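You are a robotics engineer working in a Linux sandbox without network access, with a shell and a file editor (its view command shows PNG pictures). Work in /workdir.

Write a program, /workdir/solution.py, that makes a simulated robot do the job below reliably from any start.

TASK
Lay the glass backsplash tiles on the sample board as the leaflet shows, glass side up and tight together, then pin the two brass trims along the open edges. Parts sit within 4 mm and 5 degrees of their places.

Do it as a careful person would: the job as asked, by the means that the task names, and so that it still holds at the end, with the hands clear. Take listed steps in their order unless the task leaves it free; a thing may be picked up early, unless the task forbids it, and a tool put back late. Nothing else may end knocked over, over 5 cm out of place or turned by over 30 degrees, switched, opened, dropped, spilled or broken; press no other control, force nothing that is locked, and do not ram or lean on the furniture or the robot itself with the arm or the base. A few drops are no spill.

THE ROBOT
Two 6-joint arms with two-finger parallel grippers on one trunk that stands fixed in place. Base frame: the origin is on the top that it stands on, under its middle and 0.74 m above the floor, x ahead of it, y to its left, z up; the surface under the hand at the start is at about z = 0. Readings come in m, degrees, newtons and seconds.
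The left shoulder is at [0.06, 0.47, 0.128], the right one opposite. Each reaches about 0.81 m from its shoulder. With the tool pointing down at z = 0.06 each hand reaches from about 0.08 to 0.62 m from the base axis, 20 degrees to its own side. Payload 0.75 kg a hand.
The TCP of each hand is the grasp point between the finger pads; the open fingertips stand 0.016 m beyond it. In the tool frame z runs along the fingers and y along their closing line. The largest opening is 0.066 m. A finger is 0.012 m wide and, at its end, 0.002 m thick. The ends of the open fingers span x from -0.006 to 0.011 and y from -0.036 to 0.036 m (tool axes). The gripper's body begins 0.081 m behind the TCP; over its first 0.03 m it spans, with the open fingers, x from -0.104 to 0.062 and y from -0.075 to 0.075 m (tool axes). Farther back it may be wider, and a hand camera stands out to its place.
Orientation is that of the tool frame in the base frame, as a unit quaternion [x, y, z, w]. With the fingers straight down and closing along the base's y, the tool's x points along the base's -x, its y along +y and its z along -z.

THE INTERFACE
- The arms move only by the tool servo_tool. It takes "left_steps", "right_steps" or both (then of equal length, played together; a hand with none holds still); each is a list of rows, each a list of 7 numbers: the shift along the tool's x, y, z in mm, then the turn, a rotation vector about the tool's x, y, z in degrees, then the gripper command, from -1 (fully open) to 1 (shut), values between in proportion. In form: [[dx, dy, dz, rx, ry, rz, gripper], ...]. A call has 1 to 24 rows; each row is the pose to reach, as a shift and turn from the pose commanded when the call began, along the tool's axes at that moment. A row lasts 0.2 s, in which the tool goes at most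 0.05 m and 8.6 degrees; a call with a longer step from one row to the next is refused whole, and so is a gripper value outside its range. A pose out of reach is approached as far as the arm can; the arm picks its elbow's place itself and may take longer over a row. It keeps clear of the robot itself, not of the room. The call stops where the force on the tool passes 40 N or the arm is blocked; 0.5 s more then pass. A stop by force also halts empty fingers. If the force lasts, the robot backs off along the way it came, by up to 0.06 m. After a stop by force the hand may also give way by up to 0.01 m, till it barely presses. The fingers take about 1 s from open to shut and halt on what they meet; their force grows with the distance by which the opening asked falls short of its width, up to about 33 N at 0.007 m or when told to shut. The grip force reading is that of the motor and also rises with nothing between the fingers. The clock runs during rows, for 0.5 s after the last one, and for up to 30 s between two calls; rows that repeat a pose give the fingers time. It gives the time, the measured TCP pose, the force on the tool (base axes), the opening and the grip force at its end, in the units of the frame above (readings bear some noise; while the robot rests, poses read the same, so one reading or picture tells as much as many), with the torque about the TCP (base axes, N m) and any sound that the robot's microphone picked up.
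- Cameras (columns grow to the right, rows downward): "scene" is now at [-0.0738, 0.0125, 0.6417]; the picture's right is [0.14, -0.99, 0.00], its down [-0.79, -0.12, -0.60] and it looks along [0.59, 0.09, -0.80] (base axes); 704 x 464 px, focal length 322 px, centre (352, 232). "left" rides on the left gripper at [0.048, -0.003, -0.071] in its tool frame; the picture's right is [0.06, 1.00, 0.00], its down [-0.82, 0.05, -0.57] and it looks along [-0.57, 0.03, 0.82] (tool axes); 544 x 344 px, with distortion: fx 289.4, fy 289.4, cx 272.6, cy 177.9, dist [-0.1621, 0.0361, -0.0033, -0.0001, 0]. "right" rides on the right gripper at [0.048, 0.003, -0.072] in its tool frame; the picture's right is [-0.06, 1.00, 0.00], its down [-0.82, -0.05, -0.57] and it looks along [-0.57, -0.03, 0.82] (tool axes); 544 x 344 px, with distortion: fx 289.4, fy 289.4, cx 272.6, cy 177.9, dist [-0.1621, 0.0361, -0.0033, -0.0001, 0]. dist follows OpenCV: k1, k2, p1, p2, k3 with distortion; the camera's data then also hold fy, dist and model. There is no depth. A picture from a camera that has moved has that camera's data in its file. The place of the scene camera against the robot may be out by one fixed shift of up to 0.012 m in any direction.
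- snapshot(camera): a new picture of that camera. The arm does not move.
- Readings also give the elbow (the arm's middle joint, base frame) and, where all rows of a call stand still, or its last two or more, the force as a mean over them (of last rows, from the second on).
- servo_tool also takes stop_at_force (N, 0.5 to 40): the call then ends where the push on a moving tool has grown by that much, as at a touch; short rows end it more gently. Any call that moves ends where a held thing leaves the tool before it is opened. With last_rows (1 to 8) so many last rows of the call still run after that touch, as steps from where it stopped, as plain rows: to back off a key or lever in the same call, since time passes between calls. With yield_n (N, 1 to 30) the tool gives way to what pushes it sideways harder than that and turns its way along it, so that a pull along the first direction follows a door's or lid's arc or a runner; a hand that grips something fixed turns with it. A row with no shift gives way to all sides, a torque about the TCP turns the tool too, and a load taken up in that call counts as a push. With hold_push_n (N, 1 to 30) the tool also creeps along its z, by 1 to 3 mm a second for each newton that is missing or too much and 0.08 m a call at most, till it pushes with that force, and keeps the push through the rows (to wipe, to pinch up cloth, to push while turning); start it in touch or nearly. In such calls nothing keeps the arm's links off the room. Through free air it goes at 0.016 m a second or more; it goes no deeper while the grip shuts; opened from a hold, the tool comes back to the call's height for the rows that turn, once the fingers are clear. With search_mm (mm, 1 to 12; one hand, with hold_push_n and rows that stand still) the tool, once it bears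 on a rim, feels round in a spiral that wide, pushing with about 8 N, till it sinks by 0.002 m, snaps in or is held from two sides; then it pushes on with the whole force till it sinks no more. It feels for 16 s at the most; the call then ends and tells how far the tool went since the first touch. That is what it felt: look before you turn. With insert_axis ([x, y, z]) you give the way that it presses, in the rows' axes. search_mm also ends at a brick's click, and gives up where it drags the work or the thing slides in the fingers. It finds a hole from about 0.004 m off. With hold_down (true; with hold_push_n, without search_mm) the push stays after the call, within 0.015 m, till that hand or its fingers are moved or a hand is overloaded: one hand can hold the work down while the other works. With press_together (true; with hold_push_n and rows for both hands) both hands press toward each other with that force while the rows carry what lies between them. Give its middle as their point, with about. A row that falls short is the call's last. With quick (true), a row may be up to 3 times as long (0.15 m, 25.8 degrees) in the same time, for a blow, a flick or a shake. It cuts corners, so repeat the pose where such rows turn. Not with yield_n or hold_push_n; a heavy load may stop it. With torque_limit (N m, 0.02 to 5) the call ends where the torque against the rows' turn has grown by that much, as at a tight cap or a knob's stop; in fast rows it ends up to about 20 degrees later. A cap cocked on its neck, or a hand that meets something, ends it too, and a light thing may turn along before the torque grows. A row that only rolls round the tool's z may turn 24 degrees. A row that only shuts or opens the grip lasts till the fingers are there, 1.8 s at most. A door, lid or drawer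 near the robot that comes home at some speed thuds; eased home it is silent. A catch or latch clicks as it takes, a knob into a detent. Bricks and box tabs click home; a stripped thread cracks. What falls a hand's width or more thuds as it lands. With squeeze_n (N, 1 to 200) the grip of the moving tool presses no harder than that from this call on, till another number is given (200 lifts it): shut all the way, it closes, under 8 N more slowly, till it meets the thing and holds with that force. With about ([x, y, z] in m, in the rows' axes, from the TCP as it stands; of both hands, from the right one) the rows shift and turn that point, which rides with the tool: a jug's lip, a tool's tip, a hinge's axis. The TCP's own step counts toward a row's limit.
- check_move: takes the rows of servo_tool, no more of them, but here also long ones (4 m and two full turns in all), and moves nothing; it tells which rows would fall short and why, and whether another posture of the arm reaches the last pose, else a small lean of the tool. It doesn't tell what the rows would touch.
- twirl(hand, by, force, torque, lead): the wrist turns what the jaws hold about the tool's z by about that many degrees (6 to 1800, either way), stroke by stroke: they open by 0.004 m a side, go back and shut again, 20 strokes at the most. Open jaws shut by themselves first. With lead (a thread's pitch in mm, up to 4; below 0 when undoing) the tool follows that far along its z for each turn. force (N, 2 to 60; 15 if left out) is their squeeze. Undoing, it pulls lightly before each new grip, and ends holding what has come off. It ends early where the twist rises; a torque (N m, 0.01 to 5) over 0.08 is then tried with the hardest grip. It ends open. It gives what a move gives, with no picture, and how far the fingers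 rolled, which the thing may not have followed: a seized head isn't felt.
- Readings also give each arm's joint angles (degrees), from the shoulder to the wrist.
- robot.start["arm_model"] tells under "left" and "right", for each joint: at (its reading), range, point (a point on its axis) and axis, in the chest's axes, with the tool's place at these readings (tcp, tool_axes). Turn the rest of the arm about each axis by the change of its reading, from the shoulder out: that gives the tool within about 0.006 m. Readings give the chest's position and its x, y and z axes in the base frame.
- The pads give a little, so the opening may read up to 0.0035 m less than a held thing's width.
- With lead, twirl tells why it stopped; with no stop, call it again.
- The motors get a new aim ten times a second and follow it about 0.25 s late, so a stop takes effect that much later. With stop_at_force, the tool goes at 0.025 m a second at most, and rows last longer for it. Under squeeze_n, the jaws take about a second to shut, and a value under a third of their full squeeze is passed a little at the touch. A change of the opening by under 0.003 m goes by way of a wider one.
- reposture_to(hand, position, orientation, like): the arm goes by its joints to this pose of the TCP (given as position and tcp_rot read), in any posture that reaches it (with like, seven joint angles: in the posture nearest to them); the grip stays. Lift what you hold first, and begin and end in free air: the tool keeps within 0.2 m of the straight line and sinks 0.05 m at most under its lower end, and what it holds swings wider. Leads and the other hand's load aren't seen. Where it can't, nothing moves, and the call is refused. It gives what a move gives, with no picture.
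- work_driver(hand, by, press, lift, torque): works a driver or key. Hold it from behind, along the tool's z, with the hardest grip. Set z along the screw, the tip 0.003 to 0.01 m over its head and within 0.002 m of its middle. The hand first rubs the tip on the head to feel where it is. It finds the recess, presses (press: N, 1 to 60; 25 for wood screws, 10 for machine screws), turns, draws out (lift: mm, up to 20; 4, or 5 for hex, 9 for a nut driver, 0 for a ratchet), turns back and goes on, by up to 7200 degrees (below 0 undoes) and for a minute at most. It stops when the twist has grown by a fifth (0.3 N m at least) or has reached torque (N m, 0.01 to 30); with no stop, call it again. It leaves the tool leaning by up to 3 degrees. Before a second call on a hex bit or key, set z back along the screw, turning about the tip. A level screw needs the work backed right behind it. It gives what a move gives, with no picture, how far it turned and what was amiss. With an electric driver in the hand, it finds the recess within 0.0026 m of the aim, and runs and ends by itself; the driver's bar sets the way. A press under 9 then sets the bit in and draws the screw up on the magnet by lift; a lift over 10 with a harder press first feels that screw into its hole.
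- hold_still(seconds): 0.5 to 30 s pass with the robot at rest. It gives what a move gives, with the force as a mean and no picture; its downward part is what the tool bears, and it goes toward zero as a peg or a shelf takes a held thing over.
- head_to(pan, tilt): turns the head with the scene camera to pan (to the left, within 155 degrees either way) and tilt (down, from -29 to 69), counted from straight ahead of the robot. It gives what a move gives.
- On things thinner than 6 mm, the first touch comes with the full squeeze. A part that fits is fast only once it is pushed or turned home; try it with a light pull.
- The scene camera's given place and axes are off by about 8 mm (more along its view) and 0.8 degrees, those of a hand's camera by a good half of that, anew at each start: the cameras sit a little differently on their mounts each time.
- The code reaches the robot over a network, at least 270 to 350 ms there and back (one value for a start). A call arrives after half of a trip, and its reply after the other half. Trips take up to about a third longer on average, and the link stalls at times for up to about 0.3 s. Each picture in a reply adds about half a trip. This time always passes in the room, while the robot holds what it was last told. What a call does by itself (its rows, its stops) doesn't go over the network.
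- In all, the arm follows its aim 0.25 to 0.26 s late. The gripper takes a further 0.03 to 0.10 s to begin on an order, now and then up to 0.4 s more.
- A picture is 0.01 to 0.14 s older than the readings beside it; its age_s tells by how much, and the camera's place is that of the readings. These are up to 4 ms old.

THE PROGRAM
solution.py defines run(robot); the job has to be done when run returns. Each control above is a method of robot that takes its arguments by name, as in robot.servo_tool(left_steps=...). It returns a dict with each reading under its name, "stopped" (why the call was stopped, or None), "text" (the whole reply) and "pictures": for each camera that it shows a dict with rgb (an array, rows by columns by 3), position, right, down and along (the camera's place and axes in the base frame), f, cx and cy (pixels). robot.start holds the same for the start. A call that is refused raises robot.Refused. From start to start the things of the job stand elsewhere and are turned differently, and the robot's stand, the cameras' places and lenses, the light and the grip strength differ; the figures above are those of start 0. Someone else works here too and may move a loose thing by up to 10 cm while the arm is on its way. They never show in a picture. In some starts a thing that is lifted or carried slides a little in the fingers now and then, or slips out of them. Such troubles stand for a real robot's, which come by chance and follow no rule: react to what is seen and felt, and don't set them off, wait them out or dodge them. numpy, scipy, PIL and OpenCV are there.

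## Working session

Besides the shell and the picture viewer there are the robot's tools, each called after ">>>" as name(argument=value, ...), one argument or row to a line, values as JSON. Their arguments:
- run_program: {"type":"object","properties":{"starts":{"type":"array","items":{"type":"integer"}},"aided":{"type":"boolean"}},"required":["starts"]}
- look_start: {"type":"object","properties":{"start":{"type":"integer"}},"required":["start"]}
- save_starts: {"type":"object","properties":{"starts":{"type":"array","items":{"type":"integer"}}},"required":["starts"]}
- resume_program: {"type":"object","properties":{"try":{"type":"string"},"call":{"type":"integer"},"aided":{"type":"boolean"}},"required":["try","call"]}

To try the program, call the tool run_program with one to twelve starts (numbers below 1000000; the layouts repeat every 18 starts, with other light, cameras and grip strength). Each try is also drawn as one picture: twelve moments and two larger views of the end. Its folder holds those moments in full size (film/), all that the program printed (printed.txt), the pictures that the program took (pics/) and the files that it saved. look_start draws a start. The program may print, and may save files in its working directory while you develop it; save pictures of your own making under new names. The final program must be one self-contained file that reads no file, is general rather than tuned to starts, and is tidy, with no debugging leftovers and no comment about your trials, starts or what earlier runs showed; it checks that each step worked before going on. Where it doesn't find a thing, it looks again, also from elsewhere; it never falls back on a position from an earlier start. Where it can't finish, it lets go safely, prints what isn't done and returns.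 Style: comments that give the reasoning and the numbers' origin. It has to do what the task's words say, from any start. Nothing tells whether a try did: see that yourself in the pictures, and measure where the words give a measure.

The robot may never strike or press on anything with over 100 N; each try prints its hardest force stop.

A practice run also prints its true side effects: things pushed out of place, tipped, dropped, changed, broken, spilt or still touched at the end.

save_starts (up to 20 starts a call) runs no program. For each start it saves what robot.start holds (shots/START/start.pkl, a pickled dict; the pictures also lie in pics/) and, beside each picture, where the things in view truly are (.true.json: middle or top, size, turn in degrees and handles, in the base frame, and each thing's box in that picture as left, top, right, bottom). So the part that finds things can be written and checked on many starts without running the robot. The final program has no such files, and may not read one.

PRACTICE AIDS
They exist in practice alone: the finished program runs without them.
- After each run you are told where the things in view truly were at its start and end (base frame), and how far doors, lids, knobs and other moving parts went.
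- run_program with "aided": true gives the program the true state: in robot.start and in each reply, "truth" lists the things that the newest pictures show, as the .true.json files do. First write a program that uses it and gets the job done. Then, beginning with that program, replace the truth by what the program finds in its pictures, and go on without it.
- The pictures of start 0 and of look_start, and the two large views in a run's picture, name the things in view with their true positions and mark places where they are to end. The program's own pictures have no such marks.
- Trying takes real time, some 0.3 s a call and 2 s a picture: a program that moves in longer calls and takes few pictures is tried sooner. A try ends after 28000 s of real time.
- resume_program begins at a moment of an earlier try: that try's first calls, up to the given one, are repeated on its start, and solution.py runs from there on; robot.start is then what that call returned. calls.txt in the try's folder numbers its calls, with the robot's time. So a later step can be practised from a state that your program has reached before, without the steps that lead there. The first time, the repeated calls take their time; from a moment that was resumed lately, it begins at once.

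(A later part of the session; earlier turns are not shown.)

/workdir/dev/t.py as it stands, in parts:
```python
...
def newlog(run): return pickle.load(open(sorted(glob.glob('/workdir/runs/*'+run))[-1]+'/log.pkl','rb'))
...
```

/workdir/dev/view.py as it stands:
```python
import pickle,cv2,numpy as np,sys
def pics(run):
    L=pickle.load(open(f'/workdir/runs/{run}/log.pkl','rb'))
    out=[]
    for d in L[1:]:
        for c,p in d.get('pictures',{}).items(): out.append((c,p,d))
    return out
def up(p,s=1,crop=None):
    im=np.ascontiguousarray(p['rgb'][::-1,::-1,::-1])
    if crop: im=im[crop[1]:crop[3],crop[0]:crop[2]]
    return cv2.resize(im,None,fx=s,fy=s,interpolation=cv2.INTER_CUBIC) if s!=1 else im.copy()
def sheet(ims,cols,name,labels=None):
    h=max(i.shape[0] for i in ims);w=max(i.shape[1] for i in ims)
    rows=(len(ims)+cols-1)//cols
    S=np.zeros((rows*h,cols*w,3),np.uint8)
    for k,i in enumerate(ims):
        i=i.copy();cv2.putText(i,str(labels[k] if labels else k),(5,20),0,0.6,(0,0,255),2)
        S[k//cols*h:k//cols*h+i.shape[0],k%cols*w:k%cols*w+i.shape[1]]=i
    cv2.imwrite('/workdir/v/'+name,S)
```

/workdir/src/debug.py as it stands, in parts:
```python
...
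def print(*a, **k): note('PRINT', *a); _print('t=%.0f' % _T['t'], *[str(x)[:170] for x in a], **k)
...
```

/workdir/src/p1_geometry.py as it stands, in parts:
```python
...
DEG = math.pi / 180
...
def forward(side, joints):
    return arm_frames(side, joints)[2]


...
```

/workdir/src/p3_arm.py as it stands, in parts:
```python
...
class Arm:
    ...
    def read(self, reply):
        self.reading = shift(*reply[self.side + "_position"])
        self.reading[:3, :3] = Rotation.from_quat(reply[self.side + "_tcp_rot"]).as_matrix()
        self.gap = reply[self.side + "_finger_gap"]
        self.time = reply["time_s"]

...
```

```bash
cd /workdir; export OMP_NUM_THREADS=1; cat > /tmp/a.py <<'E'
exec(open('/workdir/dev/t.py').read())
L=newlog('035_start0')
for p in L['plays'][-8:]:
    print(p['n'],p['side'],p['where'],p['after']/DEG,p['reading'][:3,3],p['stopped'])
print(L['pics'][-1]['offsets']/DEG, L['pics'][-1]['where'], L['pics'][-1]['hand'])
E
timeout 100 python3 /tmp/a.py; grep -B6 -A8 "can't reach" runs/035_start1/notes.txt | cut -c1-200; grep -B6 -A8 "fell short" runs/035_start13/notes.txt | cut -c1-200
```

```text
479 right tile>tighten>push>descend>move [ 44.81  34.98  79.72  32.6   49.68 -72.91] [ 0.4  -0.02  0.04] None
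480 right tile>tighten>push>move [ 45.79  36.73  76.69  31.22  50.29 -70.28] [ 0.4  -0.01  0.04] None
481 right tile>tighten>push>move [ 45.36  32.53  75.36  29.73  55.21 -67.74] [ 0.4  -0.01  0.09] None
482 right tile>tighten>inspect>look>go>move [ 52.29  34.89  56.06   9.84  74.98 -38.52] [0.38 0.   0.14] None
484 right tile>lay_tile>fetch>pick>size_up>look>go>park>go>move [ -1.3  -23.5  125.93   2.44  74.77  -1.77] [ 0.3  -0.47  0.16] None
486 left tile>lay_tile>fetch>pick>size_up>look>go>move [-66.55  57.48  32.05  -9.22  65.68  21.9 ] [ 0.3  -0.16  0.06] None
488 right finish>park>go>move [ -0.81 -22.47 125.26   1.33  75.16  -1.01] [ 0.3  -0.47  0.16] None
489 right finish>park>go>move [ -0.95 -22.9  125.22   1.21  75.17  -0.66] [ 0.3  -0.47  0.16] None
[ 0.17 -0.07 -0.06 -0.63  0.89  1.55] tile>lay_tile>fetch>pick>size_up>look [[-0.03  1.    0.02  0.3 ]
 [ 0.9   0.04 -0.43 -0.16]
 [-0.43  0.   -0.9   0.05]
 [ 0.    0.    0.    1.  ]]
810 t=1759 p198 pin signs [5.  3.3 1.6]
810 t=1759 p198 seat_error short 0.9 TRUE [ 0.1 -0.2] z0 y0 t0 B[315, 124]
810 t=1759 p198 insist SAVE pin short brass trim
813 t=1770 p199 pin signs [2.4 0.9 0.3]
813 t=1770 p199 examine long  [ 225. -336.   17.] -> long  [ 226.9 -336.1   15.7    0.     0.     0.6] up 1
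824 t=1785 p201 pick True right long brass trim [ 227. -336.   14.] lean -16 gap 11.7
824 t=1785 p201 PRINT Trouble: the right arm can't reach [0.2 0.2 0.1]
828 t=1797 p202 lower [-0.9 -0.6 -1.2  0.  -0.1  0.2]
829 t=1800 p202 set_down [  40. -105.   16.    0.    0.    0.]
833 t=1812 p203 pin signs [2.2 0.4 4.1]
833 t=1812 p203 examine long  [207.  94.  34.] -> long  [207.   92.9  36.7  -0.   -0.  -94.5] up 1
840 t=1826 p205 pick True left long brass trim [208.  92.  35.] lean 0 gap 11.3
843 t=1832 p206 lower [-0.1 -1.  -0.9  0.  -0.1 -0.2]
857 t=1865 p208 pin signs [2.2 2.3 0.3]
857 t=1865 p208 seat_error long  0.5 TRUE [ 0.9 -0.6] z0 y0 t0 B[315, 124]
579 t=1424 p171 lower [ 1.9  2.1  0.7  0.4 -0.4  0.1]
589 t=1451 p172 push green tile [0. 1. 0.] [  0. -14.   0.]
591 t=1453 p173 inspect green tile [ 1.4 -0.4  0.1  0.  -0.  -0. ]
597 t=1469 p174 push green tile [-1.  0.  0.] [ 1.4 -0.  -0. ]
599 t=1471 p175 inspect green tile [ 0.  -0.3  0.1 -0.   0.   0. ]
599 t=1471 p175 insist SAVE tile green tile
685 t=1512 p177 PRINT Trouble: the left arm fell short of its goal
765 t=1512 p177 PRINT Trouble: no hand can bring the teal tile to its place
776 t=1561 p182 examine teal  [210. 491.  26.] ->
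864 t=1607 p184 pick True left teal tile [211. 485.  26.] lean 33 gap 49.3
865 t=1612 p184 DROP teal tile row 17 of 24 [346. 138.  65.]
868 t=1616 p185 locate_board [291.9  44.   20.    0.   -0.1  87.7]
877 t=1640 p189 find_tumbled teal tile (array([317., 204.,  23.]), 'tilt 20')
877 t=1640 p189 look_for teal tile [346. 138.  65.] -> [317. 204.  23.] tilt 20  TRUE [315. 206.  22.] tilt 20
885 t=1662 p191 pick True left teal tile [318. 205.  22.] lean 0 gap 49.1
```

```bash
cd /workdir; export OMP_NUM_THREADS=1; cat > /tmp/a.py <<'E'
exec(open('/workdir/dev/t.py').read())
L=newlog('035_start0')
p=[p for p in L['plays'] if p['n']==486][0]
print(p['before']/DEG)
for q in p['rows'][-8:]: print(q/DEG, forward('left',q+L['pics'][-1]['offsets'])[:3,3]*1e3)
print(p['after']/DEG, forward('left',p['after']+L['pics'][-1]['offsets'])[:3,3]*1e3, L['pics'][-1]['hand'][:3,3]*1e3)
print([c['reply']['text'][:400] for c in L['calls'] if c['n']==486])
E
timeout 100 python3 /tmp/a.py; sed -n 60,76p runs/035_start6/notes.txt | cut -c1-200; cat dev/show.py; cat src/p4_things.py
```

```text
[  0.74 -22.15 124.61  -0.83  76.51  -0.22]
[-63.88  30.51  75.75  -5.49  51.74   9.75] [294.92 -45.66  71.35]
[-64.73  35.47  68.31  -6.69  53.24  13.23] [295.03 -74.03  67.1 ]
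[-65.45  41.02  59.55  -7.92  55.54  16.64] [ 295.12 -102.38   62.86]
[-66.09  47.6   48.58  -9.11  59.09  19.82] [ 295.2  -130.69   58.61]
[-66.63  56.78  32.21 -10.13  65.44  22.35] [ 295.25 -158.92   54.34]
[-66.63  56.78  32.21 -10.13  65.44  22.35] [ 295.25 -158.92   54.34]
[-66.63  56.78  32.21 -10.13  65.44  22.35] [ 295.25 -158.92   54.34]
[-66.5   55.44  32.54 -10.01  65.29  22.15] [ 297.48 -159.14   68.  ]
[-66.55  57.48  32.05  -9.22  65.68  21.9 ] [ 298.37 -156.23   46.35] [ 297.21 -156.73   45.42]
['time_s: 1174.2\nleft_position: [0.2994, -0.1553, 0.0623]\nleft_tcp_rot: [0.667, 0.709, -0.154, 0.168]\nleft_contact_force: [6.7, -15.9, 1.1]\nleft_wrist_torque: [0.22, 0.05, -0.01]\nleft_finger_gap: 0.0659\nleft_finger_force: 0.1\nleft_joint angles: [66.6, 57.7, 0.0, 31.7, 9.2, 65.9, -22.0]\nleft_elbow: [0.1742, 0.2084, 0.2393]\nright_position: [0.2982, -0.468, 0.1636]\nright_tcp_rot: [0.002, 0.999, 0.02, 0']
309 t=713 p91 inspect blue mosaic strip [ 0.4 -0.8 -0.3  0.   0.1 -0.1]
309 t=713 p91 insist SAVE tile blue mosaic strip
316 t=726 p93 pick True left white half tile [321. 376.  26.] lean 0 gap 48.4
317 t=730 p93 DROP white half tile row 7 of 14 [286. 100.  63.]
320 t=733 p94 locate_board [381.7  69.2  20.4  -0.3  -0.2  -5.6]
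328 t=753 p98 find_tumbled white half tile (array([299., 257.,  17.]), 'tilt 6')
328 t=753 p98 look_for white half tile [286. 100.  63.] -> [299. 257.  17.] tilt 6  TRUE [298. 267.   4.] tilt 180
337 t=778 p101 pick True left white half tile [301. 268.  10.] lean 0 gap 48.4
341 t=786 p102 lower [ 1.2 -3.4  5.6 -0.6 -0.5 -0.1]
350 t=808 p103 push white half tile [0. 1. 0.] [  0. -14.   0.]
356 t=817 p106 locate_board [381.7  69.4  20.4  -0.3  -0.2  -5.6]
360 t=824 p108 inspect white half tile [ 3.  -1.6  0.  -0.  -0.  -0.3]
366 t=837 p109 push white half tile [-1.  0.  0.] [ 3. -0. -0.]
372 t=847 p112 locate_board [381.8  69.2  20.4  -0.3  -0.2  -5.6]
376 t=854 p114 inspect white half tile [ 1.4 -1.4  0.  -0.  -0.  -0. ]
376 t=854 p114 insist SAVE tile white half tile
384 t=872 p116 pick True left white tile [343. 494.  26.] lean 0 gap 48.9
# show.py RUN i,j,k|a:b|RUN2/i [cols] [scale] [nodots]: pictures of a dev run with the last fits drawn
import sys,pickle,cv2,numpy as np,glob
sys.path.insert(0,'/workdir/dev')
from view import sheet
def load(r): return pickle.load(open(sorted(glob.glob('/workdir/runs/*'+r))[-1]+'/log.pkl','rb'))
L=load(sys.argv[1]);idx=[]
for part in sys.argv[2].split(','):
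    if '/' in part: r,part=part.split('/');L=load(r)
    if ':' in part: a,b=part.split(':');idx+=[(L,i) for i in range(int(a),min(int(b),len(L['pics'])))]
    else: idx.append((L,int(part)))
cols=int(sys.argv[3]) if len(sys.argv)>3 else 3;s=float(sys.argv[4]) if len(sys.argv)>4 else 1
ims=[];labs=[]
for L,i in idx:
    p=L['pics'][i];im=np.ascontiguousarray(cv2.imdecode(p['data']['rgb'],1)[::-1,::-1,::-1]);H,W=im.shape[:2]
    if s!=1: im=cv2.resize(im,None,fx=s,fy=s,interpolation=cv2.INTER_CUBIC if s>1 else cv2.INTER_AREA)
    F=[f for f in L['fits'] if f['pic']==i%len(L['pics'])]
    if len(sys.argv)<=5:
        for f in F:
            if f['fit'][2]<0.5 and len(F)>6: continue
            for u in f['px'].astype(float): cv2.circle(im,tuple(np.round(((np.array([W,H])-1-u+.5)*s-.5)*16).astype(int)),int(10*max(s,1)**.5),(0,0,255) if f['fit'][2]>.72 else (255,0,255),-1,cv2.LINE_AA,4)
    ims.append(im);labs.append('%d %s %s'%(i,p['where'].split('>')[-1][:14],' '.join('%.2f'%f['fit'][2] for f in F[:5])))
sheet(ims,cols,'a.png',labs)
# ---------------------------------------------------------------------------
# Where things are
# ---------------------------------------------------------------------------

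# The joints read off by constant angles, drawn anew at each start. With those
# known, the hand's pose is still out by about this much, changing with posture.
OFFSET_SIGMA = np.array([1.5, 1.5, 1.5, 3, 3, 3]) * DEG
LEFT_OVER = spread(1.8, 0.45)
# The share of an outline that has to lie on edges. Chance fits are more likely the
# wider the search; a part's fit may be weaker, as its colour is checked too.
SURE_SUPPORT, GOOD_SUPPORT, FAIR_SUPPORT = 0.8, 0.72, 0.6


class Calibration:
    """A Kalman filter over both arms' joint offsets and the board's place and heading."""

    def __init__(self):
        self.state = np.zeros(15)
        self.covariance = np.diag(np.r_[OFFSET_SIGMA, OFFSET_SIGMA, 1, 1, 10] ** 2)

    def board(self, state=None):
        x, y, angle = (self.state if state is None else state)[12:]
        return shift(x, y, BOARD_TOP) @ turn(2, angle)

    def learn(self, arm, fit):
        """Takes in a fit of the board, made where the arm now stands. False if it makes no sense."""
        own = slice(0, 6) if arm.side == "left" else slice(6, 12)
        read, seen = arm.joints - arm.offsets, inverse(arm.hand) @ fit.pose

        def miss(state):
            return to_step(inverse(forward(arm.side, read + state[own]) @ seen) @ self.board(state))

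        # Second try: the board is loose, and may have been moved since the last view.
        for moved in (self.covariance[12, 12] == 1, True):
            prior, covariance = self.state.copy(), self.covariance.copy()
            if moved:
                prior[12:] = *fit.pose[:2, 3], heading(fit.pose)
                covariance[12:, 12:] += np.diag([0.1, 0.1, 0.5]) ** 2
            state = prior
            for _ in range(3):
                slopes = np.array([miss(state + 1e-6 * step) - miss(state) for step in np.eye(15)]).T / 1e-6
                surprise = slopes @ (state - prior) - miss(state)
                weights = np.linalg.inv(slopes @ covariance @ slopes.T + fit.covariance + LEFT_OVER)
                gain = covariance @ slopes.T @ weights
                state = prior + gain @ surprise
            if surprise @ weights @ surprise < 30:  # chi-square, 6 degrees of freedom
                self.state, self.covariance = state, covariance - gain @ slopes @ covariance
                return True
        return False


def refit(picture, shape, guess, prior, slack, covers=(), least=GOOD_SUPPORT):
    """Fits a shape where it should be, and also with the slack that a nudge would need. None if neither fits."""
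    near, far = (fit_shape(picture, shape, guess, prior + more, covers) for more in (0, slack))
    # The far fit mustn't win merely by hiding a part of its outline.
    better = far.support > max(near.support + 0.05, least + 0.1) and (far.seen > 0.85 * near.seen or near.support < least)
    fit = far if better else near
    return fit if fit.support > least and fit.seen > 60 else None


class Thing:
    """The board or a loose part, followed from picture to picture."""

    least_support = GOOD_SUPPORT

    def __init__(self, pose, covariance, seen_from=None):
        self.pose, self.covariance, self.seen_from = pose, covariance, seen_from

    def follow(self, picture, shape, slack, covers=()):
        """Returns the support that the picture gives; zero if it doesn't show the thing."""
        # The hand's hidden error changes with its way since the last picture.
        way = np.ones(6) if self.seen_from is None else to_step(inverse(self.seen_from) @ picture.hand)
        share = min(1.0, np.linalg.norm(way[:3]) / 0.1 + np.linalg.norm(way[3:]) / 0.5)
        prior = self.covariance + share * LEFT_OVER + spread(0.3, 0.1)
        fit = refit(picture, shape, self.pose, prior, slack, covers, self.least_support)
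        if fit:
            self.pose, self.covariance, self.seen_from = fit.pose, fit.covariance, picture.hand
        return fit.support if fit else 0.0


class Part(Thing):
    """A loose part. Its colour is voted on by all pictures of it."""

    least_support = FAIR_SUPPORT

    def __init__(self, kind, pose, covariance, seen_from=None, rank=(True, 1.0), astray=False):
        super().__init__(pose, covariance, seen_from)
        self.kind, self.rank, self.astray = kind, rank, astray
        self.votes = {}
        # A glimpse tells neither where a part ends, nor which way up a trim lies.
        self.examined = kind in TILE_KINDS and rank[0]

    @property
    def raised(self):
        """Whether it is a tile that still lies on its narrow block."""
        return self.kind in TILE_KINDS and not self.astray

    def vote(self, shades):
        for colour, shade in shades.items():
            self.votes[colour] = self.votes.get(colour, 0) + shade
        self.kind = max((kind for kind in TILE_KINDS + TRIM_KINDS if kind.size == self.kind.size),
                        key=lambda kind: self.votes[kind.colour])

    def agreement(self, pictures):
        """Follows the part through some pictures. Tells how well two or more of them show it in one and the same place."""
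        seen = [(support, self.pose[:3, 3]) for picture in pictures if (support := self.follow(picture, part_shape(self.kind), 0))]
        if sum(support > GOOD_SUPPORT for support, _ in seen) < 2:
            return 0.0
        middle = np.mean([place for _, place in seen], 0)
        score = sum((support - FAIR_SUPPORT) * math.exp(-(math.dist(place, middle) / (8 * MM)) ** 2) for support, place in seen)
        # The outline of a backing also fits a tile that lies face up, so it has to fit clearly better.
        return score * (1 if face_up(self.pose) else 0.85)

    def overlaps(self, other):
        return any(box_distance(part_box(a.kind), (inverse(level(a.pose)) @ b.pose)[:3, 3] * (1, 1, 0)) < 6 * MM
                   and abs(a.pose[2, 3] - b.pose[2, 3]) < 0.03 for a, b in ((self, other), (other, self)))


class Load:
    """A part in the fingers. hold is its pose in the hand's frame."""

    def __init__(self, part, hand):
        self.part, self.kind, self.taken_at = part, part.kind, hand
        # Shutting puts the part midway between the pads and square to them.
        hold = inverse(hand) @ part.pose
        across = int(np.abs(hold[1, :3]).argmax())
        self.width = self.kind.size[across]
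        normal = hold[:3, across] * np.sign(hold[1, across])
        self.hold = to_pose(np.r_[0, 0, 0, np.cross(normal, (0, 1, 0))]) @ hold
        self.hold[1, 3] = 0

    def follow(self, picture):
        """Between the pads it can only slide and swing in their plane."""
        into_part = np.kron(np.eye(2), self.hold[:3, :3].T)
        prior, slack = (into_part @ covariance @ into_part.T
                        for covariance in (spread(1.5, 0.6, 1.2, 0.6, 1.2, 0.5), spread(6, 0.5, 4, 1, 6, 0.5)))
        fit = refit(picture, part_shape(self.kind), picture.hand @ self.hold, prior, slack, least=FAIR_SUPPORT)
        if fit:
            self.hold = inverse(picture.hand) @ fit.pose
        return fit is not None


def guess_spread(picture, guess, *sigmas):
    """The covariance of a guess whose height was assumed: if it lies lower, it is farther along the line of sight."""
    ray = picture.camera[:3, 3] - guess[:3, 3]
    ray = guess[:3, :3].T @ ray * 12 * MM / ray[2]
    covariance = spread(*sigmas)
    covariance[:3, :3] += np.outer(ray, ray)
    return covariance


def sighted_parts(picture, kind, count, tilt):
    """Fits of the parts of one kind that a picture shows, with their looks. They may lie tilted by about tilt degrees."""
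    for guess in part_guesses(picture, kind, 24 * MM, count):  # the usual height of a part's middle
        prior = guess_spread(picture, guess, 13.5 if kind in TRIM_KINDS else 6, 6, 4, tilt, tilt, 5)
        fit = fit_shape(picture, part_shape(kind), guess, prior)
        seen = looks(picture, kind, fit.pose)
        # The mosaic's many short edges never all show, and chance doesn't make such a pattern.
        sure = fit.support > (GOOD_SUPPORT if kind == MOSAIC else SURE_SUPPORT)
        if sure and fit.seen > 120 and -8 * MM < fit.pose[2, 3] < 55 * MM and max(seen.shades.values()) > 0.2:
            yield fit, seen


def tumbled_guesses(picture, kind):
    """Poses of a tile that may lie steeply tilted, on edge or face down, each with how unsure its roll is (degrees)."""
    length, width, thickness = kind.size
    # Its glass or its backing shows, maybe foreshortened.
    for (colour, side), share in itertools.product(((kind.colour, 1), ("white", -1)), (1, 0.55)):
        patch = Kind(kind.name, (length, width * share, thickness), colour)
        turns = same_looks(patch)
        for guess, turned, roll in itertools.product(part_guesses(picture, patch, 18 * MM, 3), turns[:len(turns) // 2], range(30, 360, 30)):
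            pose = guess @ turned @ turn(0, roll * DEG)
            ray = picture.camera[:3, 3] - pose[:3, 3]
            # The share of the width that this side would cover in a view from above.
            if abs(side * pose[:3, 2] @ ray / ray[2] - share) < 0.35:
                yield pose, 12
    # On edge, the rim of its glass shows as a stripe.
    stripe = kind._replace(size=(length, 6 * MM, width))
    for guess, roll in itertools.product(part_guesses(picture, stripe, width / 2 + 10 * MM, 4), (90, -90)):
        yield guess @ turn(0, roll * DEG), 2


def tumbled_tiles(picture, kind, plausible):
    """The tiles that fit at those of the guesses that are plausible."""
    for guess, roll in tumbled_guesses(picture, kind):
        if plausible(guess):
            fit = fit_shape(picture, part_shape(kind), guess, guess_spread(picture, guess, 5, 5, 5, roll, 8, 8))
            if fit.support > GOOD_SUPPORT and fit.seen > 120 and apply(fit.pose, box_corners(part_box(kind)))[:, 2].min() > -8 * MM:
                yield Part(kind, fit.pose, fit.covariance, picture.hand, rank=(True, 2.0))


def bar_shape(length):
    return part_shape(SHORT_TRIM._replace(size=(length,) + SHORT_TRIM.size[1:]))


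def trace_bar(picture, guess):
    """Follows a brass bar both ways from a guess at a piece of it.

    Returns the middle and the length of the stretch that shows, and whether both of its ends do.
    """
    pose = guess
    for length, prior in ((0.1, spread(0.1, 8, 8, 1, 3, 5)), (0.15, spread(0.1, 2, 8, 1, 3, 1.5))):
        pose = fit_shape(picture, bar_shape(length), pose, prior).pose
    outline = Outline(picture, bar_shape(0.6), pose)
    strength = outline.strengths(3)[0].max(1)
    # Evidence for the bar at every 4 mm: the two long edges together. What doesn't show counts nothing.
    cells = np.round((outline.points[:, 0] + 0.3) / (4 * MM)).astype(int)
    evidence = np.bincount(cells, ramp(strength, 0.08, 0.3) - 0.55, 151)
    shown = np.bincount(cells, minlength=151) >= 2
    total = np.r_[0, np.cumsum(np.where(shown, evidence, -0.01))]
    gains = total[None, 76:] - total[:76, None]
    first, last = np.unravel_index(gains.argmax(), gains.shape) + np.array([0, 76])
    ended = shown[max(first - 3, 0):first].all() and shown[last:last + 3].all()
    return pose @ shift((first + last - 1) * 2 * MM - 0.3), (last - first) * 4 * MM, ended


def measure_trim(picture, middle, length):
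    """The kind and the fit of a trim that was traced from end to end, or None."""
    eye = picture.camera[:3, 3]
    for kind in TRIM_KINDS:
        # It looks longer or shorter than it is if it lies nearer or farther than guessed.
        pose = shift(*(middle[:3, 3] - eye) * (kind.size[0] / length - 1)) @ middle
        if -15 * MM < pose[2, 3] < 60 * MM:
            fit = fit_shape(picture, part_shape(kind), pose, spread(2.5, 3, 6, 1, 3, 0.7))
            if fit.support > GOOD_SUPPORT:
                return kind, fit
    return None


def pin_signs(picture, kind, pose):
    """How clearly pins show at both ends of a trim, were it rolled by 1, 2 or 3 quarter turns.

    A pin differs from what lies 9 mm before and after it along the bar; shadows and glare are wider.
    """
    signs = []
    for quarters in (1, 2, 3):
        patch = np.array([(x, y, z) for x in range(-4, 5) for y in (-1.5, 0, 1.5) for z in (1, 3, 5, 7)]) * MM
        ends = []
        for foot in pin_feet(kind):
            here, before, after = (sample(picture.rgb, picture.pixels(apply(pose @ turn(0, quarters * math.pi / 2), foot + patch + (x, 0, 0))))
                                   for x in (0, -9 * MM, 9 * MM))
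            outside = np.maximum(np.maximum(np.minimum(before, after) - here, here - np.maximum(before, after)), 0)
            # The mean over the pin's length, at the place along the bar where it is greatest.
            ends.append(np.linalg.norm(outside, axis=1).reshape(9, -1).mean(1).max())
        signs.append(min(ends))
    return np.array(signs)


def find_mount(arm):
    """Finds where the camera truly sits, from the open fingers in its picture."""
    picture = arm.picture()
    picture.camera, picture.free[4:-4, 4:-4] = arm.mount, 1
    # The task gives about 4 mm and 0.4 degrees for this error.
    turned = adjoint(arm.mount)
    fit = fit_shape(picture, finger_shape(arm.gap), np.eye(4), turned @ spread(4, 4, 5.5, 0.3, 0.3, 0.3) @ turned.T)
    if fit.support > 0.85:
        arm.mount = inverse(fit.pose) @ arm.mount
    return fit.support > 0.85


def find_board(picture, shape, covers=(), near=None):
    """The best fit of the board anywhere in a picture, or None."""
    wide = spread(12, 12, 12, 4, 4, 5)
    fits = [] if near is None else [fit_shape(picture, shape, near, wide, covers)]
    if not fits or fits[0].support < 0.85:
        fits += [fit_shape(picture, shape, guess, wide, covers) for guess in board_guesses(picture)]
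    fits = [fit for fit in fits if fit.support > GOOD_SUPPORT and fit.seen > 500 and fit.covariance[:2, :2].trace() < (3 * MM) ** 2]
    return max(fits, key=lambda fit: fit.support, default=None)


def find_trays(pictures, covers):
    """The poses of the trays that some pictures show, each by the picture that shows most of its outline."""
    fits = [fit_shape(picture, Shape([bevelled(TRAY)]), guess, spread(6, 6, 2, 0.5, 0.5, 3), covers)
            for picture in pictures for guess in tray_guesses(picture)]
    poses = []
    for fit in sorted(fits, key=lambda fit: -fit.support * fit.seen):
        if fit.support > GOOD_SUPPORT and fit.seen > 150 and all(distance(fit.pose, pose) > 0.2 for pose in poses):
            poses.append(fit.pose)
    return poses


def hand_pose(x, y, z, facing, lean=0.0):
    """A hand whose camera faces this way; the fingers lean that way too by lean."""
    return shift(x, y, z) @ turn(2, facing) @ turn(1, -lean) @ POINTING_DOWN


def vantage(target, height, facing, lean):
    """The hand at a height, with a point just under the fingertips in its picture."""
    hand = hand_pose(0, 0, height, facing, lean)
    eye, ray = apply(hand, (0.044, 0, -0.087)), hand[:3, :3] @ (-0.35, 0, 1)
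    return shift(*(target - eye - ray * (target[2] - eye[2]) / ray[2])) @ hand
```

```bash
cd /workdir; export OMP_NUM_THREADS=1; timeout 100 python3 dev/show.py 035_start6 92,93,100,101,114,120 2 1.5 nodots; grep -n "def part_shape" -A45 src/p2_vision.py; grep -n "def looks" -A40 src/p2_vision.py
```

```text
336:def part_shape(kind):
337-    return TileShape(kind) if kind in TILE_KINDS else Shape([bevelled(part_box(kind))])
338-
339-
340-def board_shape(laid=(), with_tiles=True):
341-    """The board with what is laid on it. Without their own edges, tiles still hide others."""
342-    tiles = [slot_box(slot) for slot in laid if slot.kind in TILE_KINDS]
343-    bars = RAILS + [slot_box(slot) for slot in laid if slot.kind in TRIM_KINDS]
344-    tops = [SLAB] + [glass(box) for box in tiles if with_tiles]
345-    edges = [edge for box in tops for edge in box_edges(box, np.zeros(3), top_only=True)]
346-    return Shape(map(bevelled, bars), edges + hole_edges(), [Box(box.low, box.high - (0, 0, MM), None) for box in tiles])
347-
348-
349-def laid_shape(slot, others):
350-    """A laid part, less what its neighbours hide of it."""
351-    corners = [apply(inverse(slot.place), box_corners(box)) for box in RAILS + [slot_box(other) for other in others]]
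352-    return Shape(part_shape(slot.kind).boxes, plain=[Box(each.min(0), each.max(0) - (0, 0, MM), None) for each in corners])
353-
354-
355-Looks = namedtuple("Looks", "shades whole runs_on")
356-
357-
358-def looks(picture, kind, pose):
359-    """How much a part's top has of each colour, and whether it is seen to end, or to run on, where it should end."""
360-    length, width, thickness = kind.size
361-
362-    def shade(colour, points):
363-        pixels = picture.pixels(apply(pose, points + (0, 0, thickness / 2)))
364-        shown = picture.shows(pixels)
365-        return sample(picture.colours[colour], pixels[shown]).mean() if shown.mean() > 0.3 else math.nan
366-
367-    top = outline_points(length - 8 * MM, width - 8 * MM, 4 * MM)
368-    shades = {other.colour: np.nan_to_num(shade(other.colour, top))
369-              for other in TILE_KINDS + TRIM_KINDS if other.size == kind.size}
370-    if "white" in shades:
371-        # Any glass may glare, so glare says little.
372-        shades["white"] -= 0.75 * np.nan_to_num(shade("glare", top))
373-    # Glare gives the table a part's colour too, so what lies beyond an end counts against what lies beside that.
374-    beyond = outline_points(6 * MM, width - 8 * MM, 3 * MM) + (length / 2 + 16 * MM, 0, -thickness / 2)
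375-    ends = np.array([shade(kind.colour, apply(turned, beyond))
376-                     - min(np.nan_to_num(shade(kind.colour, apply(turned, beyond + (0, side * (width + 8 * MM), 0)))) for side in (-1, 1))
377-                     for turned in same_looks(kind)])
378-    return Looks(shades, bool(np.all(ends < 0.6)), bool(np.any(ends > 0.6)))
379-
380-
381-# ---------------------------------------------------------------------------
358:def looks(picture, kind, pose):
359-    """How much a part's top has of each colour, and whether it is seen to end, or to run on, where it should end."""
360-    length, width, thickness = kind.size
361-
362-    def shade(colour, points):
363-        pixels = picture.pixels(apply(pose, points + (0, 0, thickness / 2)))
364-        shown = picture.shows(pixels)
365-        return sample(picture.colours[colour], pixels[shown]).mean() if shown.mean() > 0.3 else math.nan
366-
367-    top = outline_points(length - 8 * MM, width - 8 * MM, 4 * MM)
368-    shades = {other.colour: np.nan_to_num(shade(other.colour, top))
369-              for other in TILE_KINDS + TRIM_KINDS if other.size == kind.size}
370-    if "white" in shades:
371-        # Any glass may glare, so glare says little.
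372-        shades["white"] -= 0.75 * np.nan_to_num(shade("glare", top))
373-    # Glare gives the table a part's colour too, so what lies beyond an end counts against what lies beside that.
374-    beyond = outline_points(6 * MM, width - 8 * MM, 3 * MM) + (length / 2 + 16 * MM, 0, -thickness / 2)
375-    ends = np.array([shade(kind.colour, apply(turned, beyond))
376-                     - min(np.nan_to_num(shade(kind.colour, apply(turned, beyond + (0, side * (width + 8 * MM), 0)))) for side in (-1, 1))
377-                     for turned in same_looks(kind)])
378-    return Looks(shades, bool(np.all(ends < 0.6)), bool(np.any(ends > 0.6)))
379-
380-
381-# ---------------------------------------------------------------------------
382-# Searching a picture for things whose place isn't known
383-# ---------------------------------------------------------------------------
384-
385-WORK_AREA = np.array([(0.02, -0.75), (0.72, 0.75)])  # what the hands can reach on the table
386-SIGHT = 0.42  # farther from the camera, a pixel covers more than 1.5 mm
387-
388-
389-class PlanView:
390-    """A picture as seen from straight above, true to scale at one height."""
391-
392-    def __init__(self, picture, height, cell):
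393-        self.picture, self.height, self.cell = picture, height, cell
394-        eye, ahead = picture.camera[:3, 3], picture.camera[:3, 2]
395-        self.middle = eye[:2] + ahead[:2] * min((eye[2] - height) / max(-ahead[2], 0.1), 0.25)
396-        self.half = round(0.36 / cell)
397-        cells = np.stack(np.mgrid[-self.half:self.half + 1, -self.half:self.half + 1][::-1], -1)
398-        self.points = np.dstack([self.middle + cells * cell, np.full(cells.shape[:2], height)])
```

View /workdir/v/a.png

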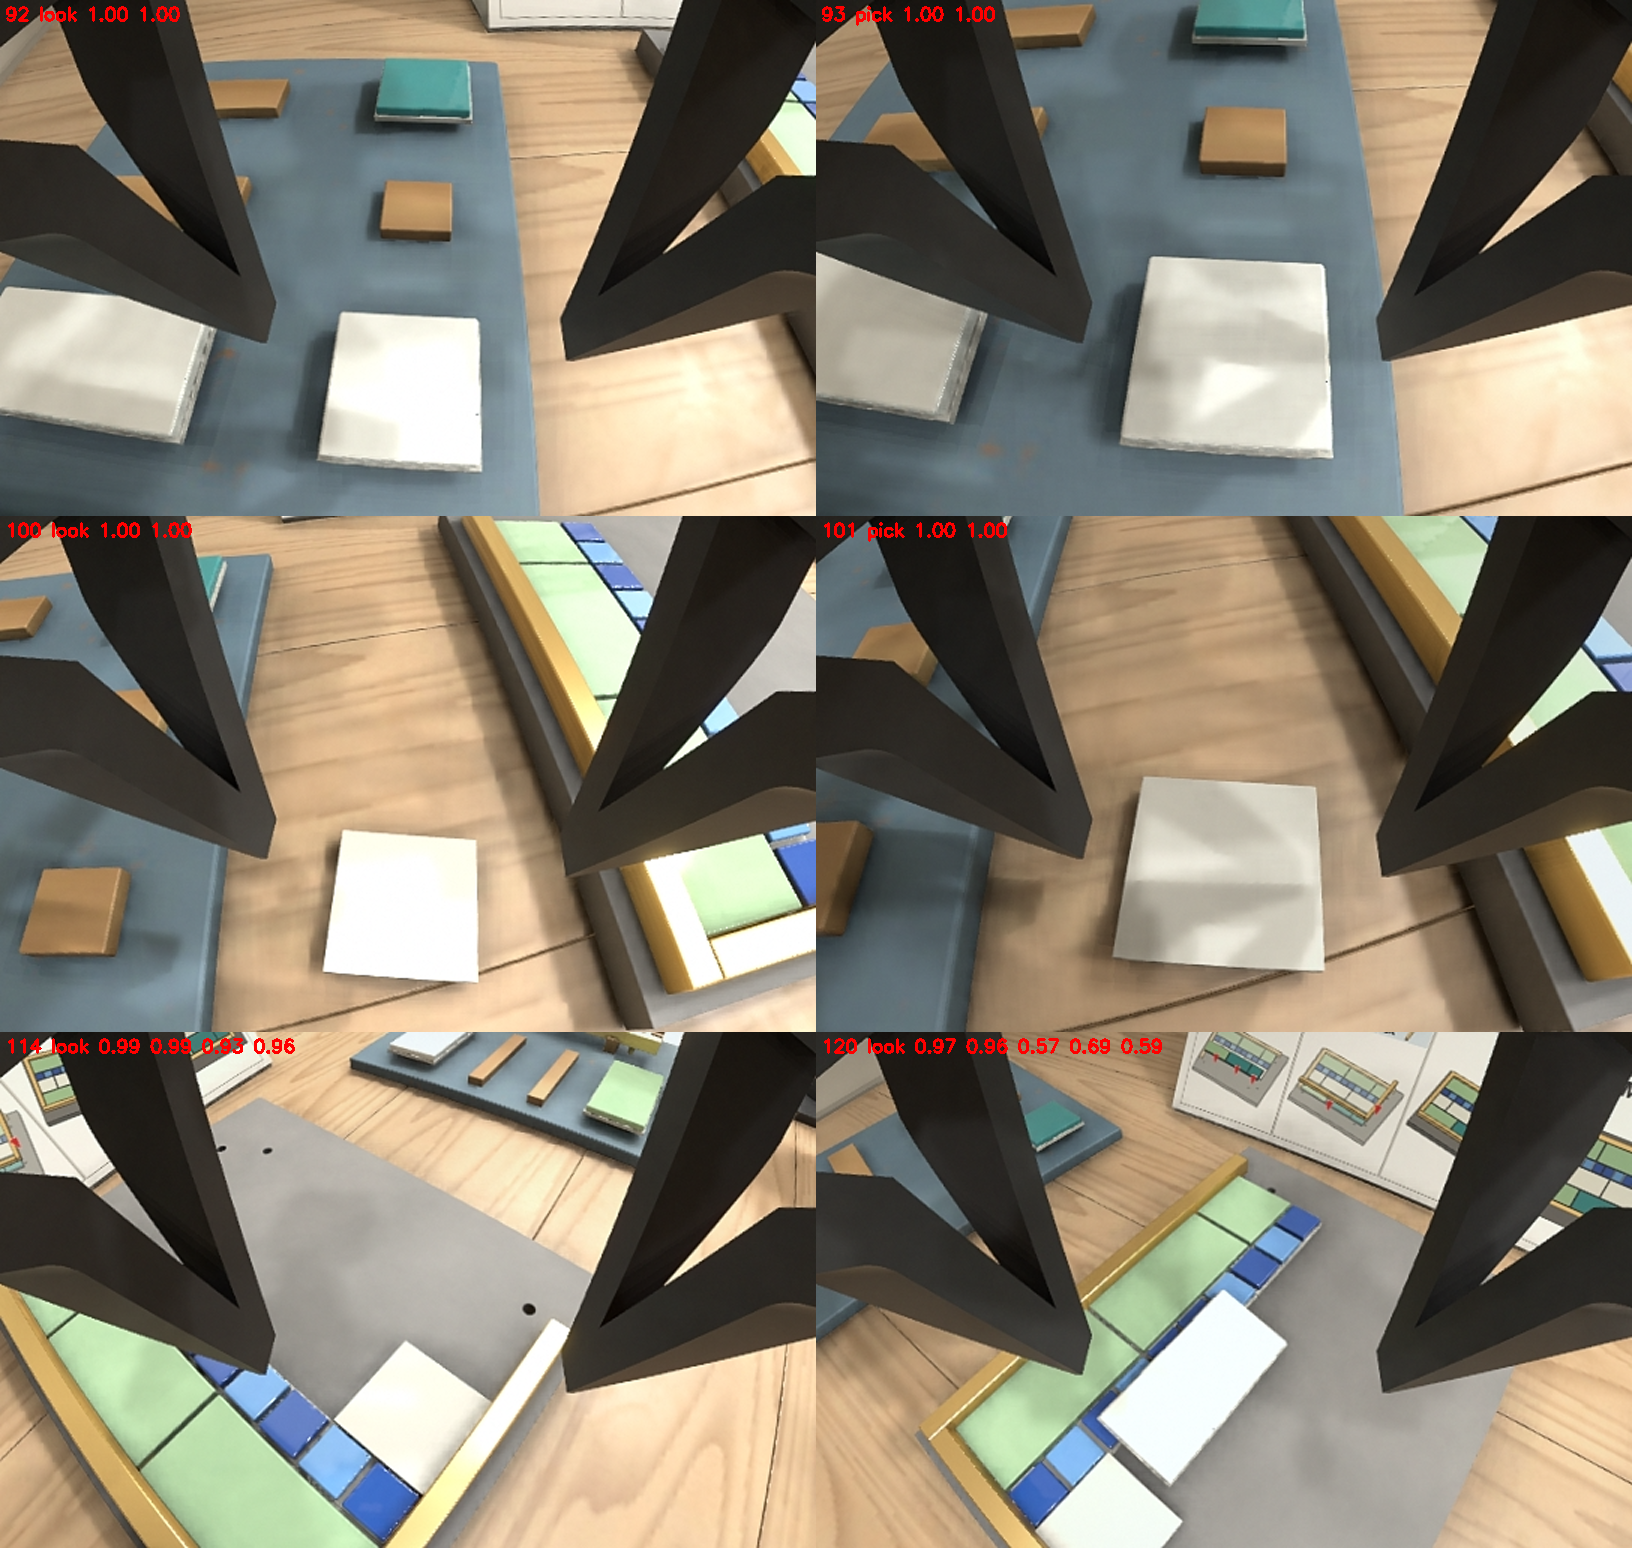

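```bash
cd /workdir; sed -n 1,125p src/p2_vision.py; sed -n 285,337p src/p2_vision.py
```

```text
# ---------------------------------------------------------------------------
# Pictures
# ---------------------------------------------------------------------------

# Hues are log(R/G) and log(B/G), counted from the board's grey.
WOOD_HUE, TRAY_HUE = (0.14, -0.22), (-0.19, 0.11)
USUAL_CAST, CAST_SIGMA = np.array([0.06, -0.08]), 0.07
WOOD_OVER_GREY = 0.22  # the table is this much brighter than board and trays (log)
EDGE_NOISE = 0.35  # px, what is left of blur and bloom along a whole edge


class Picture:
    """A hand camera's picture, with the camera's pose and what the fingers hide."""

    def __init__(self, data, mount, hand, gap, cast=None):
        self.data, self.mount, self.gap = data, mount, gap
        self.camera = hand @ mount
        self.hand = hand
        self.rgb = cv2.GaussianBlur(data["rgb"].astype(np.float32), (0, 0), 0.6)
        self.size = np.array(self.rgb.shape[1::-1])
        self.free = self._free_of_fingers()
        logs = np.log(self.rgb + 5)
        self.hues, self.light = logs[..., [0, 2]] - logs[..., [1]], logs[..., 1]
        self.usable = (self.free > 0) & (self.rgb.max(2) < 250) & (self.rgb.max(2) > 50)
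        self.colours = self._colours(guess_cast(self.hues[self.usable]) if cast is None else cast)

    def project(self, points):
        """Pixels of points in the camera's frame; far outside if out of view."""
        depth = np.maximum(points[..., 2], 1e-3)
        x, y = points[..., 0] / depth, points[..., 1] / depth
        # The lens model holds out to the picture's corners, a slope of about 1.4.
        squeeze = np.minimum(1, 1.9 / np.maximum(np.hypot(x, y), 1e-9))
        x, y = x * squeeze, y * squeeze
        k1, k2, p1, p2, k3 = self.data["dist"]
        r2 = x * x + y * y
        gain = 1 + r2 * (k1 + r2 * (k2 + r2 * k3))
        return np.stack([self.data["f"] * (x * gain + 2 * p1 * x * y + p2 * (r2 + 2 * x * x)) + self.data["cx"],
                         self.data["fy"] * (y * gain + 2 * p2 * x * y + p1 * (r2 + 2 * y * y)) + self.data["cy"]], -1)

    def pixels(self, points):
        """Pixels of points in the base frame."""
        return self.project(apply(inverse(self.camera), points))

    def shows(self, pixels):
        return sample(self.free, pixels) > 0.99

    def hues_at(self, points):
        """The hues at those of some points that show and are well exposed."""
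        pixels = self.pixels(points)
        return sample(self.hues, pixels)[sample(self.usable.astype(np.float32), pixels) > 0.99]

    def _free_of_fingers(self):
        hidden = np.zeros(self.rgb.shape[:2], np.uint8)
        for sign in (1, -1):
            corners = on_finger(FINGER_OUTLINE, self.gap, sign)
            ring = np.linspace(corners, np.roll(corners, -1, 0), 12, axis=1).reshape(-1, 3)
            cv2.fillPoly(hidden, [np.round(self.project(apply(inverse(self.mount), ring))).astype(np.int32)], 1)
        hidden[[0, -1]] = hidden[:, [0, -1]] = 1
        return 1 - cv2.dilate(hidden, np.ones((7, 7), np.uint8)).astype(np.float32)

    def _colours(self, cast):
        """For each material, a map from 0 to 1 of how much a pixel looks like it."""
        (a, b), light, usable = np.moveaxis(self.hues - cast, 2, 0), self.light, self.usable

        def near(hue, within):
            return ramp(np.hypot(a - hue[0], b - hue[1]), 2 * within, within)

        grey, wood, tray = near((0, 0), 0.06), near(WOOD_HUE, 0.07), near(TRAY_HUE, 0.07)
        # White glass has the board's hue too, so grey counts little toward the plain brightness.
        plain = np.r_[light[(grey > 0.9) & usable][::3], light[(tray > 0.9) & usable],
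                      light[(wood > 0.9) & (self.free > 0)] - WOOD_OVER_GREY]
        light = light - (np.median(plain) if len(plain) > 500 else math.log(150))
        glare = ramp(self.rgb.min(2), 215, 245)
        white = np.maximum(near((-0.02, 0.01), 0.08) * ramp(light, 0.05, 0.35), glare)
        # Where the blue channel is at the camera's limit, blue glass turns a pale cyan.
        clipped = ramp(self.rgb[..., 2], 238, 248) * ramp(b, 0, 0.06) * (1 - glare)
        blue = np.maximum(ramp(b, 0.17, 0.25), clipped) * ramp(a, -0.03, -0.1)
        yellow = ramp(-b - 0.9 * a, 0.14, 0.26) * ramp(a, -0.14, -0.08)
        # Brass pales on its way to glare: red and green reach the camera's limit first.
        shine = np.maximum(ramp(light, 0.38, 0.5), ramp(self.rgb[..., :2].min(2), 218, 238)) * ramp(a, -0.2, -0.14) * ramp(b, 0.2, 0.12)
        return {"grey": grey * ramp(light, -0.9, -0.6) * ramp(light, 0.5, 0.3),
                "wood": wood,
                "tray": tray,
                "green": ramp(-a - b, 0.1, 0.22) * ramp(a, -0.02, -0.07) * ramp(b, -0.02, -0.08) * ramp(a, -0.4, -0.3),
                "teal": ramp(-a - 1.5 * np.abs(b - 0.02), 0.18, 0.32),
                "blue": blue,
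                "dark blue": blue * ramp(a + b, 0.0, 0.07),
                "light blue": blue * ramp(a + b, 0.09, 0.02),
                "white": white,
                "backing": np.maximum(white, 0.8 * grey),
                "glare": glare,
                "brass": np.minimum(yellow + glare + shine, 1),
                "dark": ramp(light, -0.25, -0.6)}


def sample(image, pixels):
    """Values of an image between its pixels; zero outside it."""
    pixels = np.asarray(pixels, np.float32)
    rows = pixels.reshape(-1, pixels.shape[-2] if pixels.ndim > 1 else 1, 2)
    values = cv2.remap(image, rows, None, cv2.INTER_LINEAR, borderMode=cv2.BORDER_CONSTANT)
    return values.reshape(pixels.shape[:-1] + image.shape[2:])


def guess_cast(hues):
    """The tint of light and camera, till it is measured: the offset that best explains the three large surfaces."""
    counts = np.histogram2d(*hues.T, bins=121, range=[(-0.605, 0.605)] * 2)[0]
    density = cv2.GaussianBlur(counts.astype(np.float32), (0, 0), 2.0)
    score = sum(np.roll(density, (-round(100 * da), -round(100 * db)), (0, 1)) * weight
                for (da, db), weight in (((0, 0), 1.0), (WOOD_HUE, 0.7), (TRAY_HUE, 1.0)))
    offsets = np.stack(np.mgrid[-60:61, -60:61], -1) / 100
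    score = (score + 1e-6) * np.exp(-0.5 * np.sum(((offsets - USUAL_CAST) / CAST_SIGMA) ** 2, -1))
    return offsets[np.unravel_index(score.argmax(), score.shape)].astype(np.float32)


# ---------------------------------------------------------------------------
# Fitting known shapes to the edges in a picture
# ---------------------------------------------------------------------------

# Points along one edge, its direction, a point on its inner side, the material
# on that side, and whether that side is brighter (1), darker (-1) or either (0).
Edge = namedtuple("Edge", "points direction inner colour brighter")
Fit = namedtuple("Fit", "pose covariance support seen")


def straight_edge(start, end, inner, colour, brighter=0):
            strength, miss = (values[np.arange(len(best)), best] for values in (strength, offsets))
            # The errors along one edge go together: it counts as four points at most.
            weights = strength / (1 + (miss / 0.7) ** 2) ** 2 / EDGE_NOISE ** 2
            weights *= np.minimum(1, 4 / np.bincount(outline.which)[outline.which])
            information = prior + outline.slopes.T @ (outline.slopes * weights[:, None])
            step = np.linalg.solve(information, outline.slopes.T @ (weights * miss) - prior @ to_step(inverse(guess) @ pose))
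        pose = pose @ to_pose(step)
        if stage < 5:
            outline = Outline(picture, shape, pose, covers)
    lengths = np.minimum(outline.spacing, 8)
    # From close up, the rounding of an edge spans more than a pixel.
    allowed = np.maximum(1, 0.5 * MM * np.linalg.norm(outline.slopes[:, :3], axis=1))
    support = np.sum(lengths * ramp(strength, 0.08, 0.35) * ramp(np.abs(miss) / allowed, 1.8, 1.0)) / lengths.sum()
    return Fit(pose, np.linalg.inv(information), float(support), float(lengths.sum()))


def finger_shape(gap):
    edges = []
    for sign in (1, -1):
        inner = on_finger(np.array([0, 6, -18]) * MM, gap, sign)
        edges += [straight_edge(*on_finger(ends, gap, sign), inner, None, -1) for ends in FINGER_EDGES]
    return Shape([], edges)


def bevelled(box):
    """A box as its outline shows it if its edges are rounded off."""
    return Box(box.low + 0.35 * MM, box.high - 0.35 * MM, box.colour)


def glass(box):
    """A tile's glass stands 1.7 mm back from the rim of a backing 3 mm thick."""
    return Box(box.low + np.array([1.7, 1.7, 3]) * MM, box.high - np.array([1.7, 1.7, 0]) * MM, box.colour)


class TileShape(Shape):
    """A tile. Its whitish backing makes a part of the outline only from the side or from behind."""

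    def __init__(self, kind):
        body = part_box(kind)
        boxes = [glass(body)]
        if kind == MOSAIC:
            square = glass(box_mm((-12.5, -12.5, -4), (12.5, 12.5, 4), None))
            boxes = [Box(square.low + (k * 25 * MM, 0, 0), square.high + (k * 25 * MM, 0, 0), "light blue" if k % 2 else "dark blue")
                     for k in range(-2, 3)]
        super().__init__(boxes)
        self.backed = Shape(boxes + [bevelled(Box(body.low, body.high - (0, 0, 5 * MM), "backing"))])

    def edges(self, eye):
        return super().edges(eye) if eye[2] > 0.25 * np.linalg.norm(eye) else self.backed.edges(eye)


def part_shape(kind):
    return TileShape(kind) if kind in TILE_KINDS else Shape([bevelled(part_box(kind))])
```

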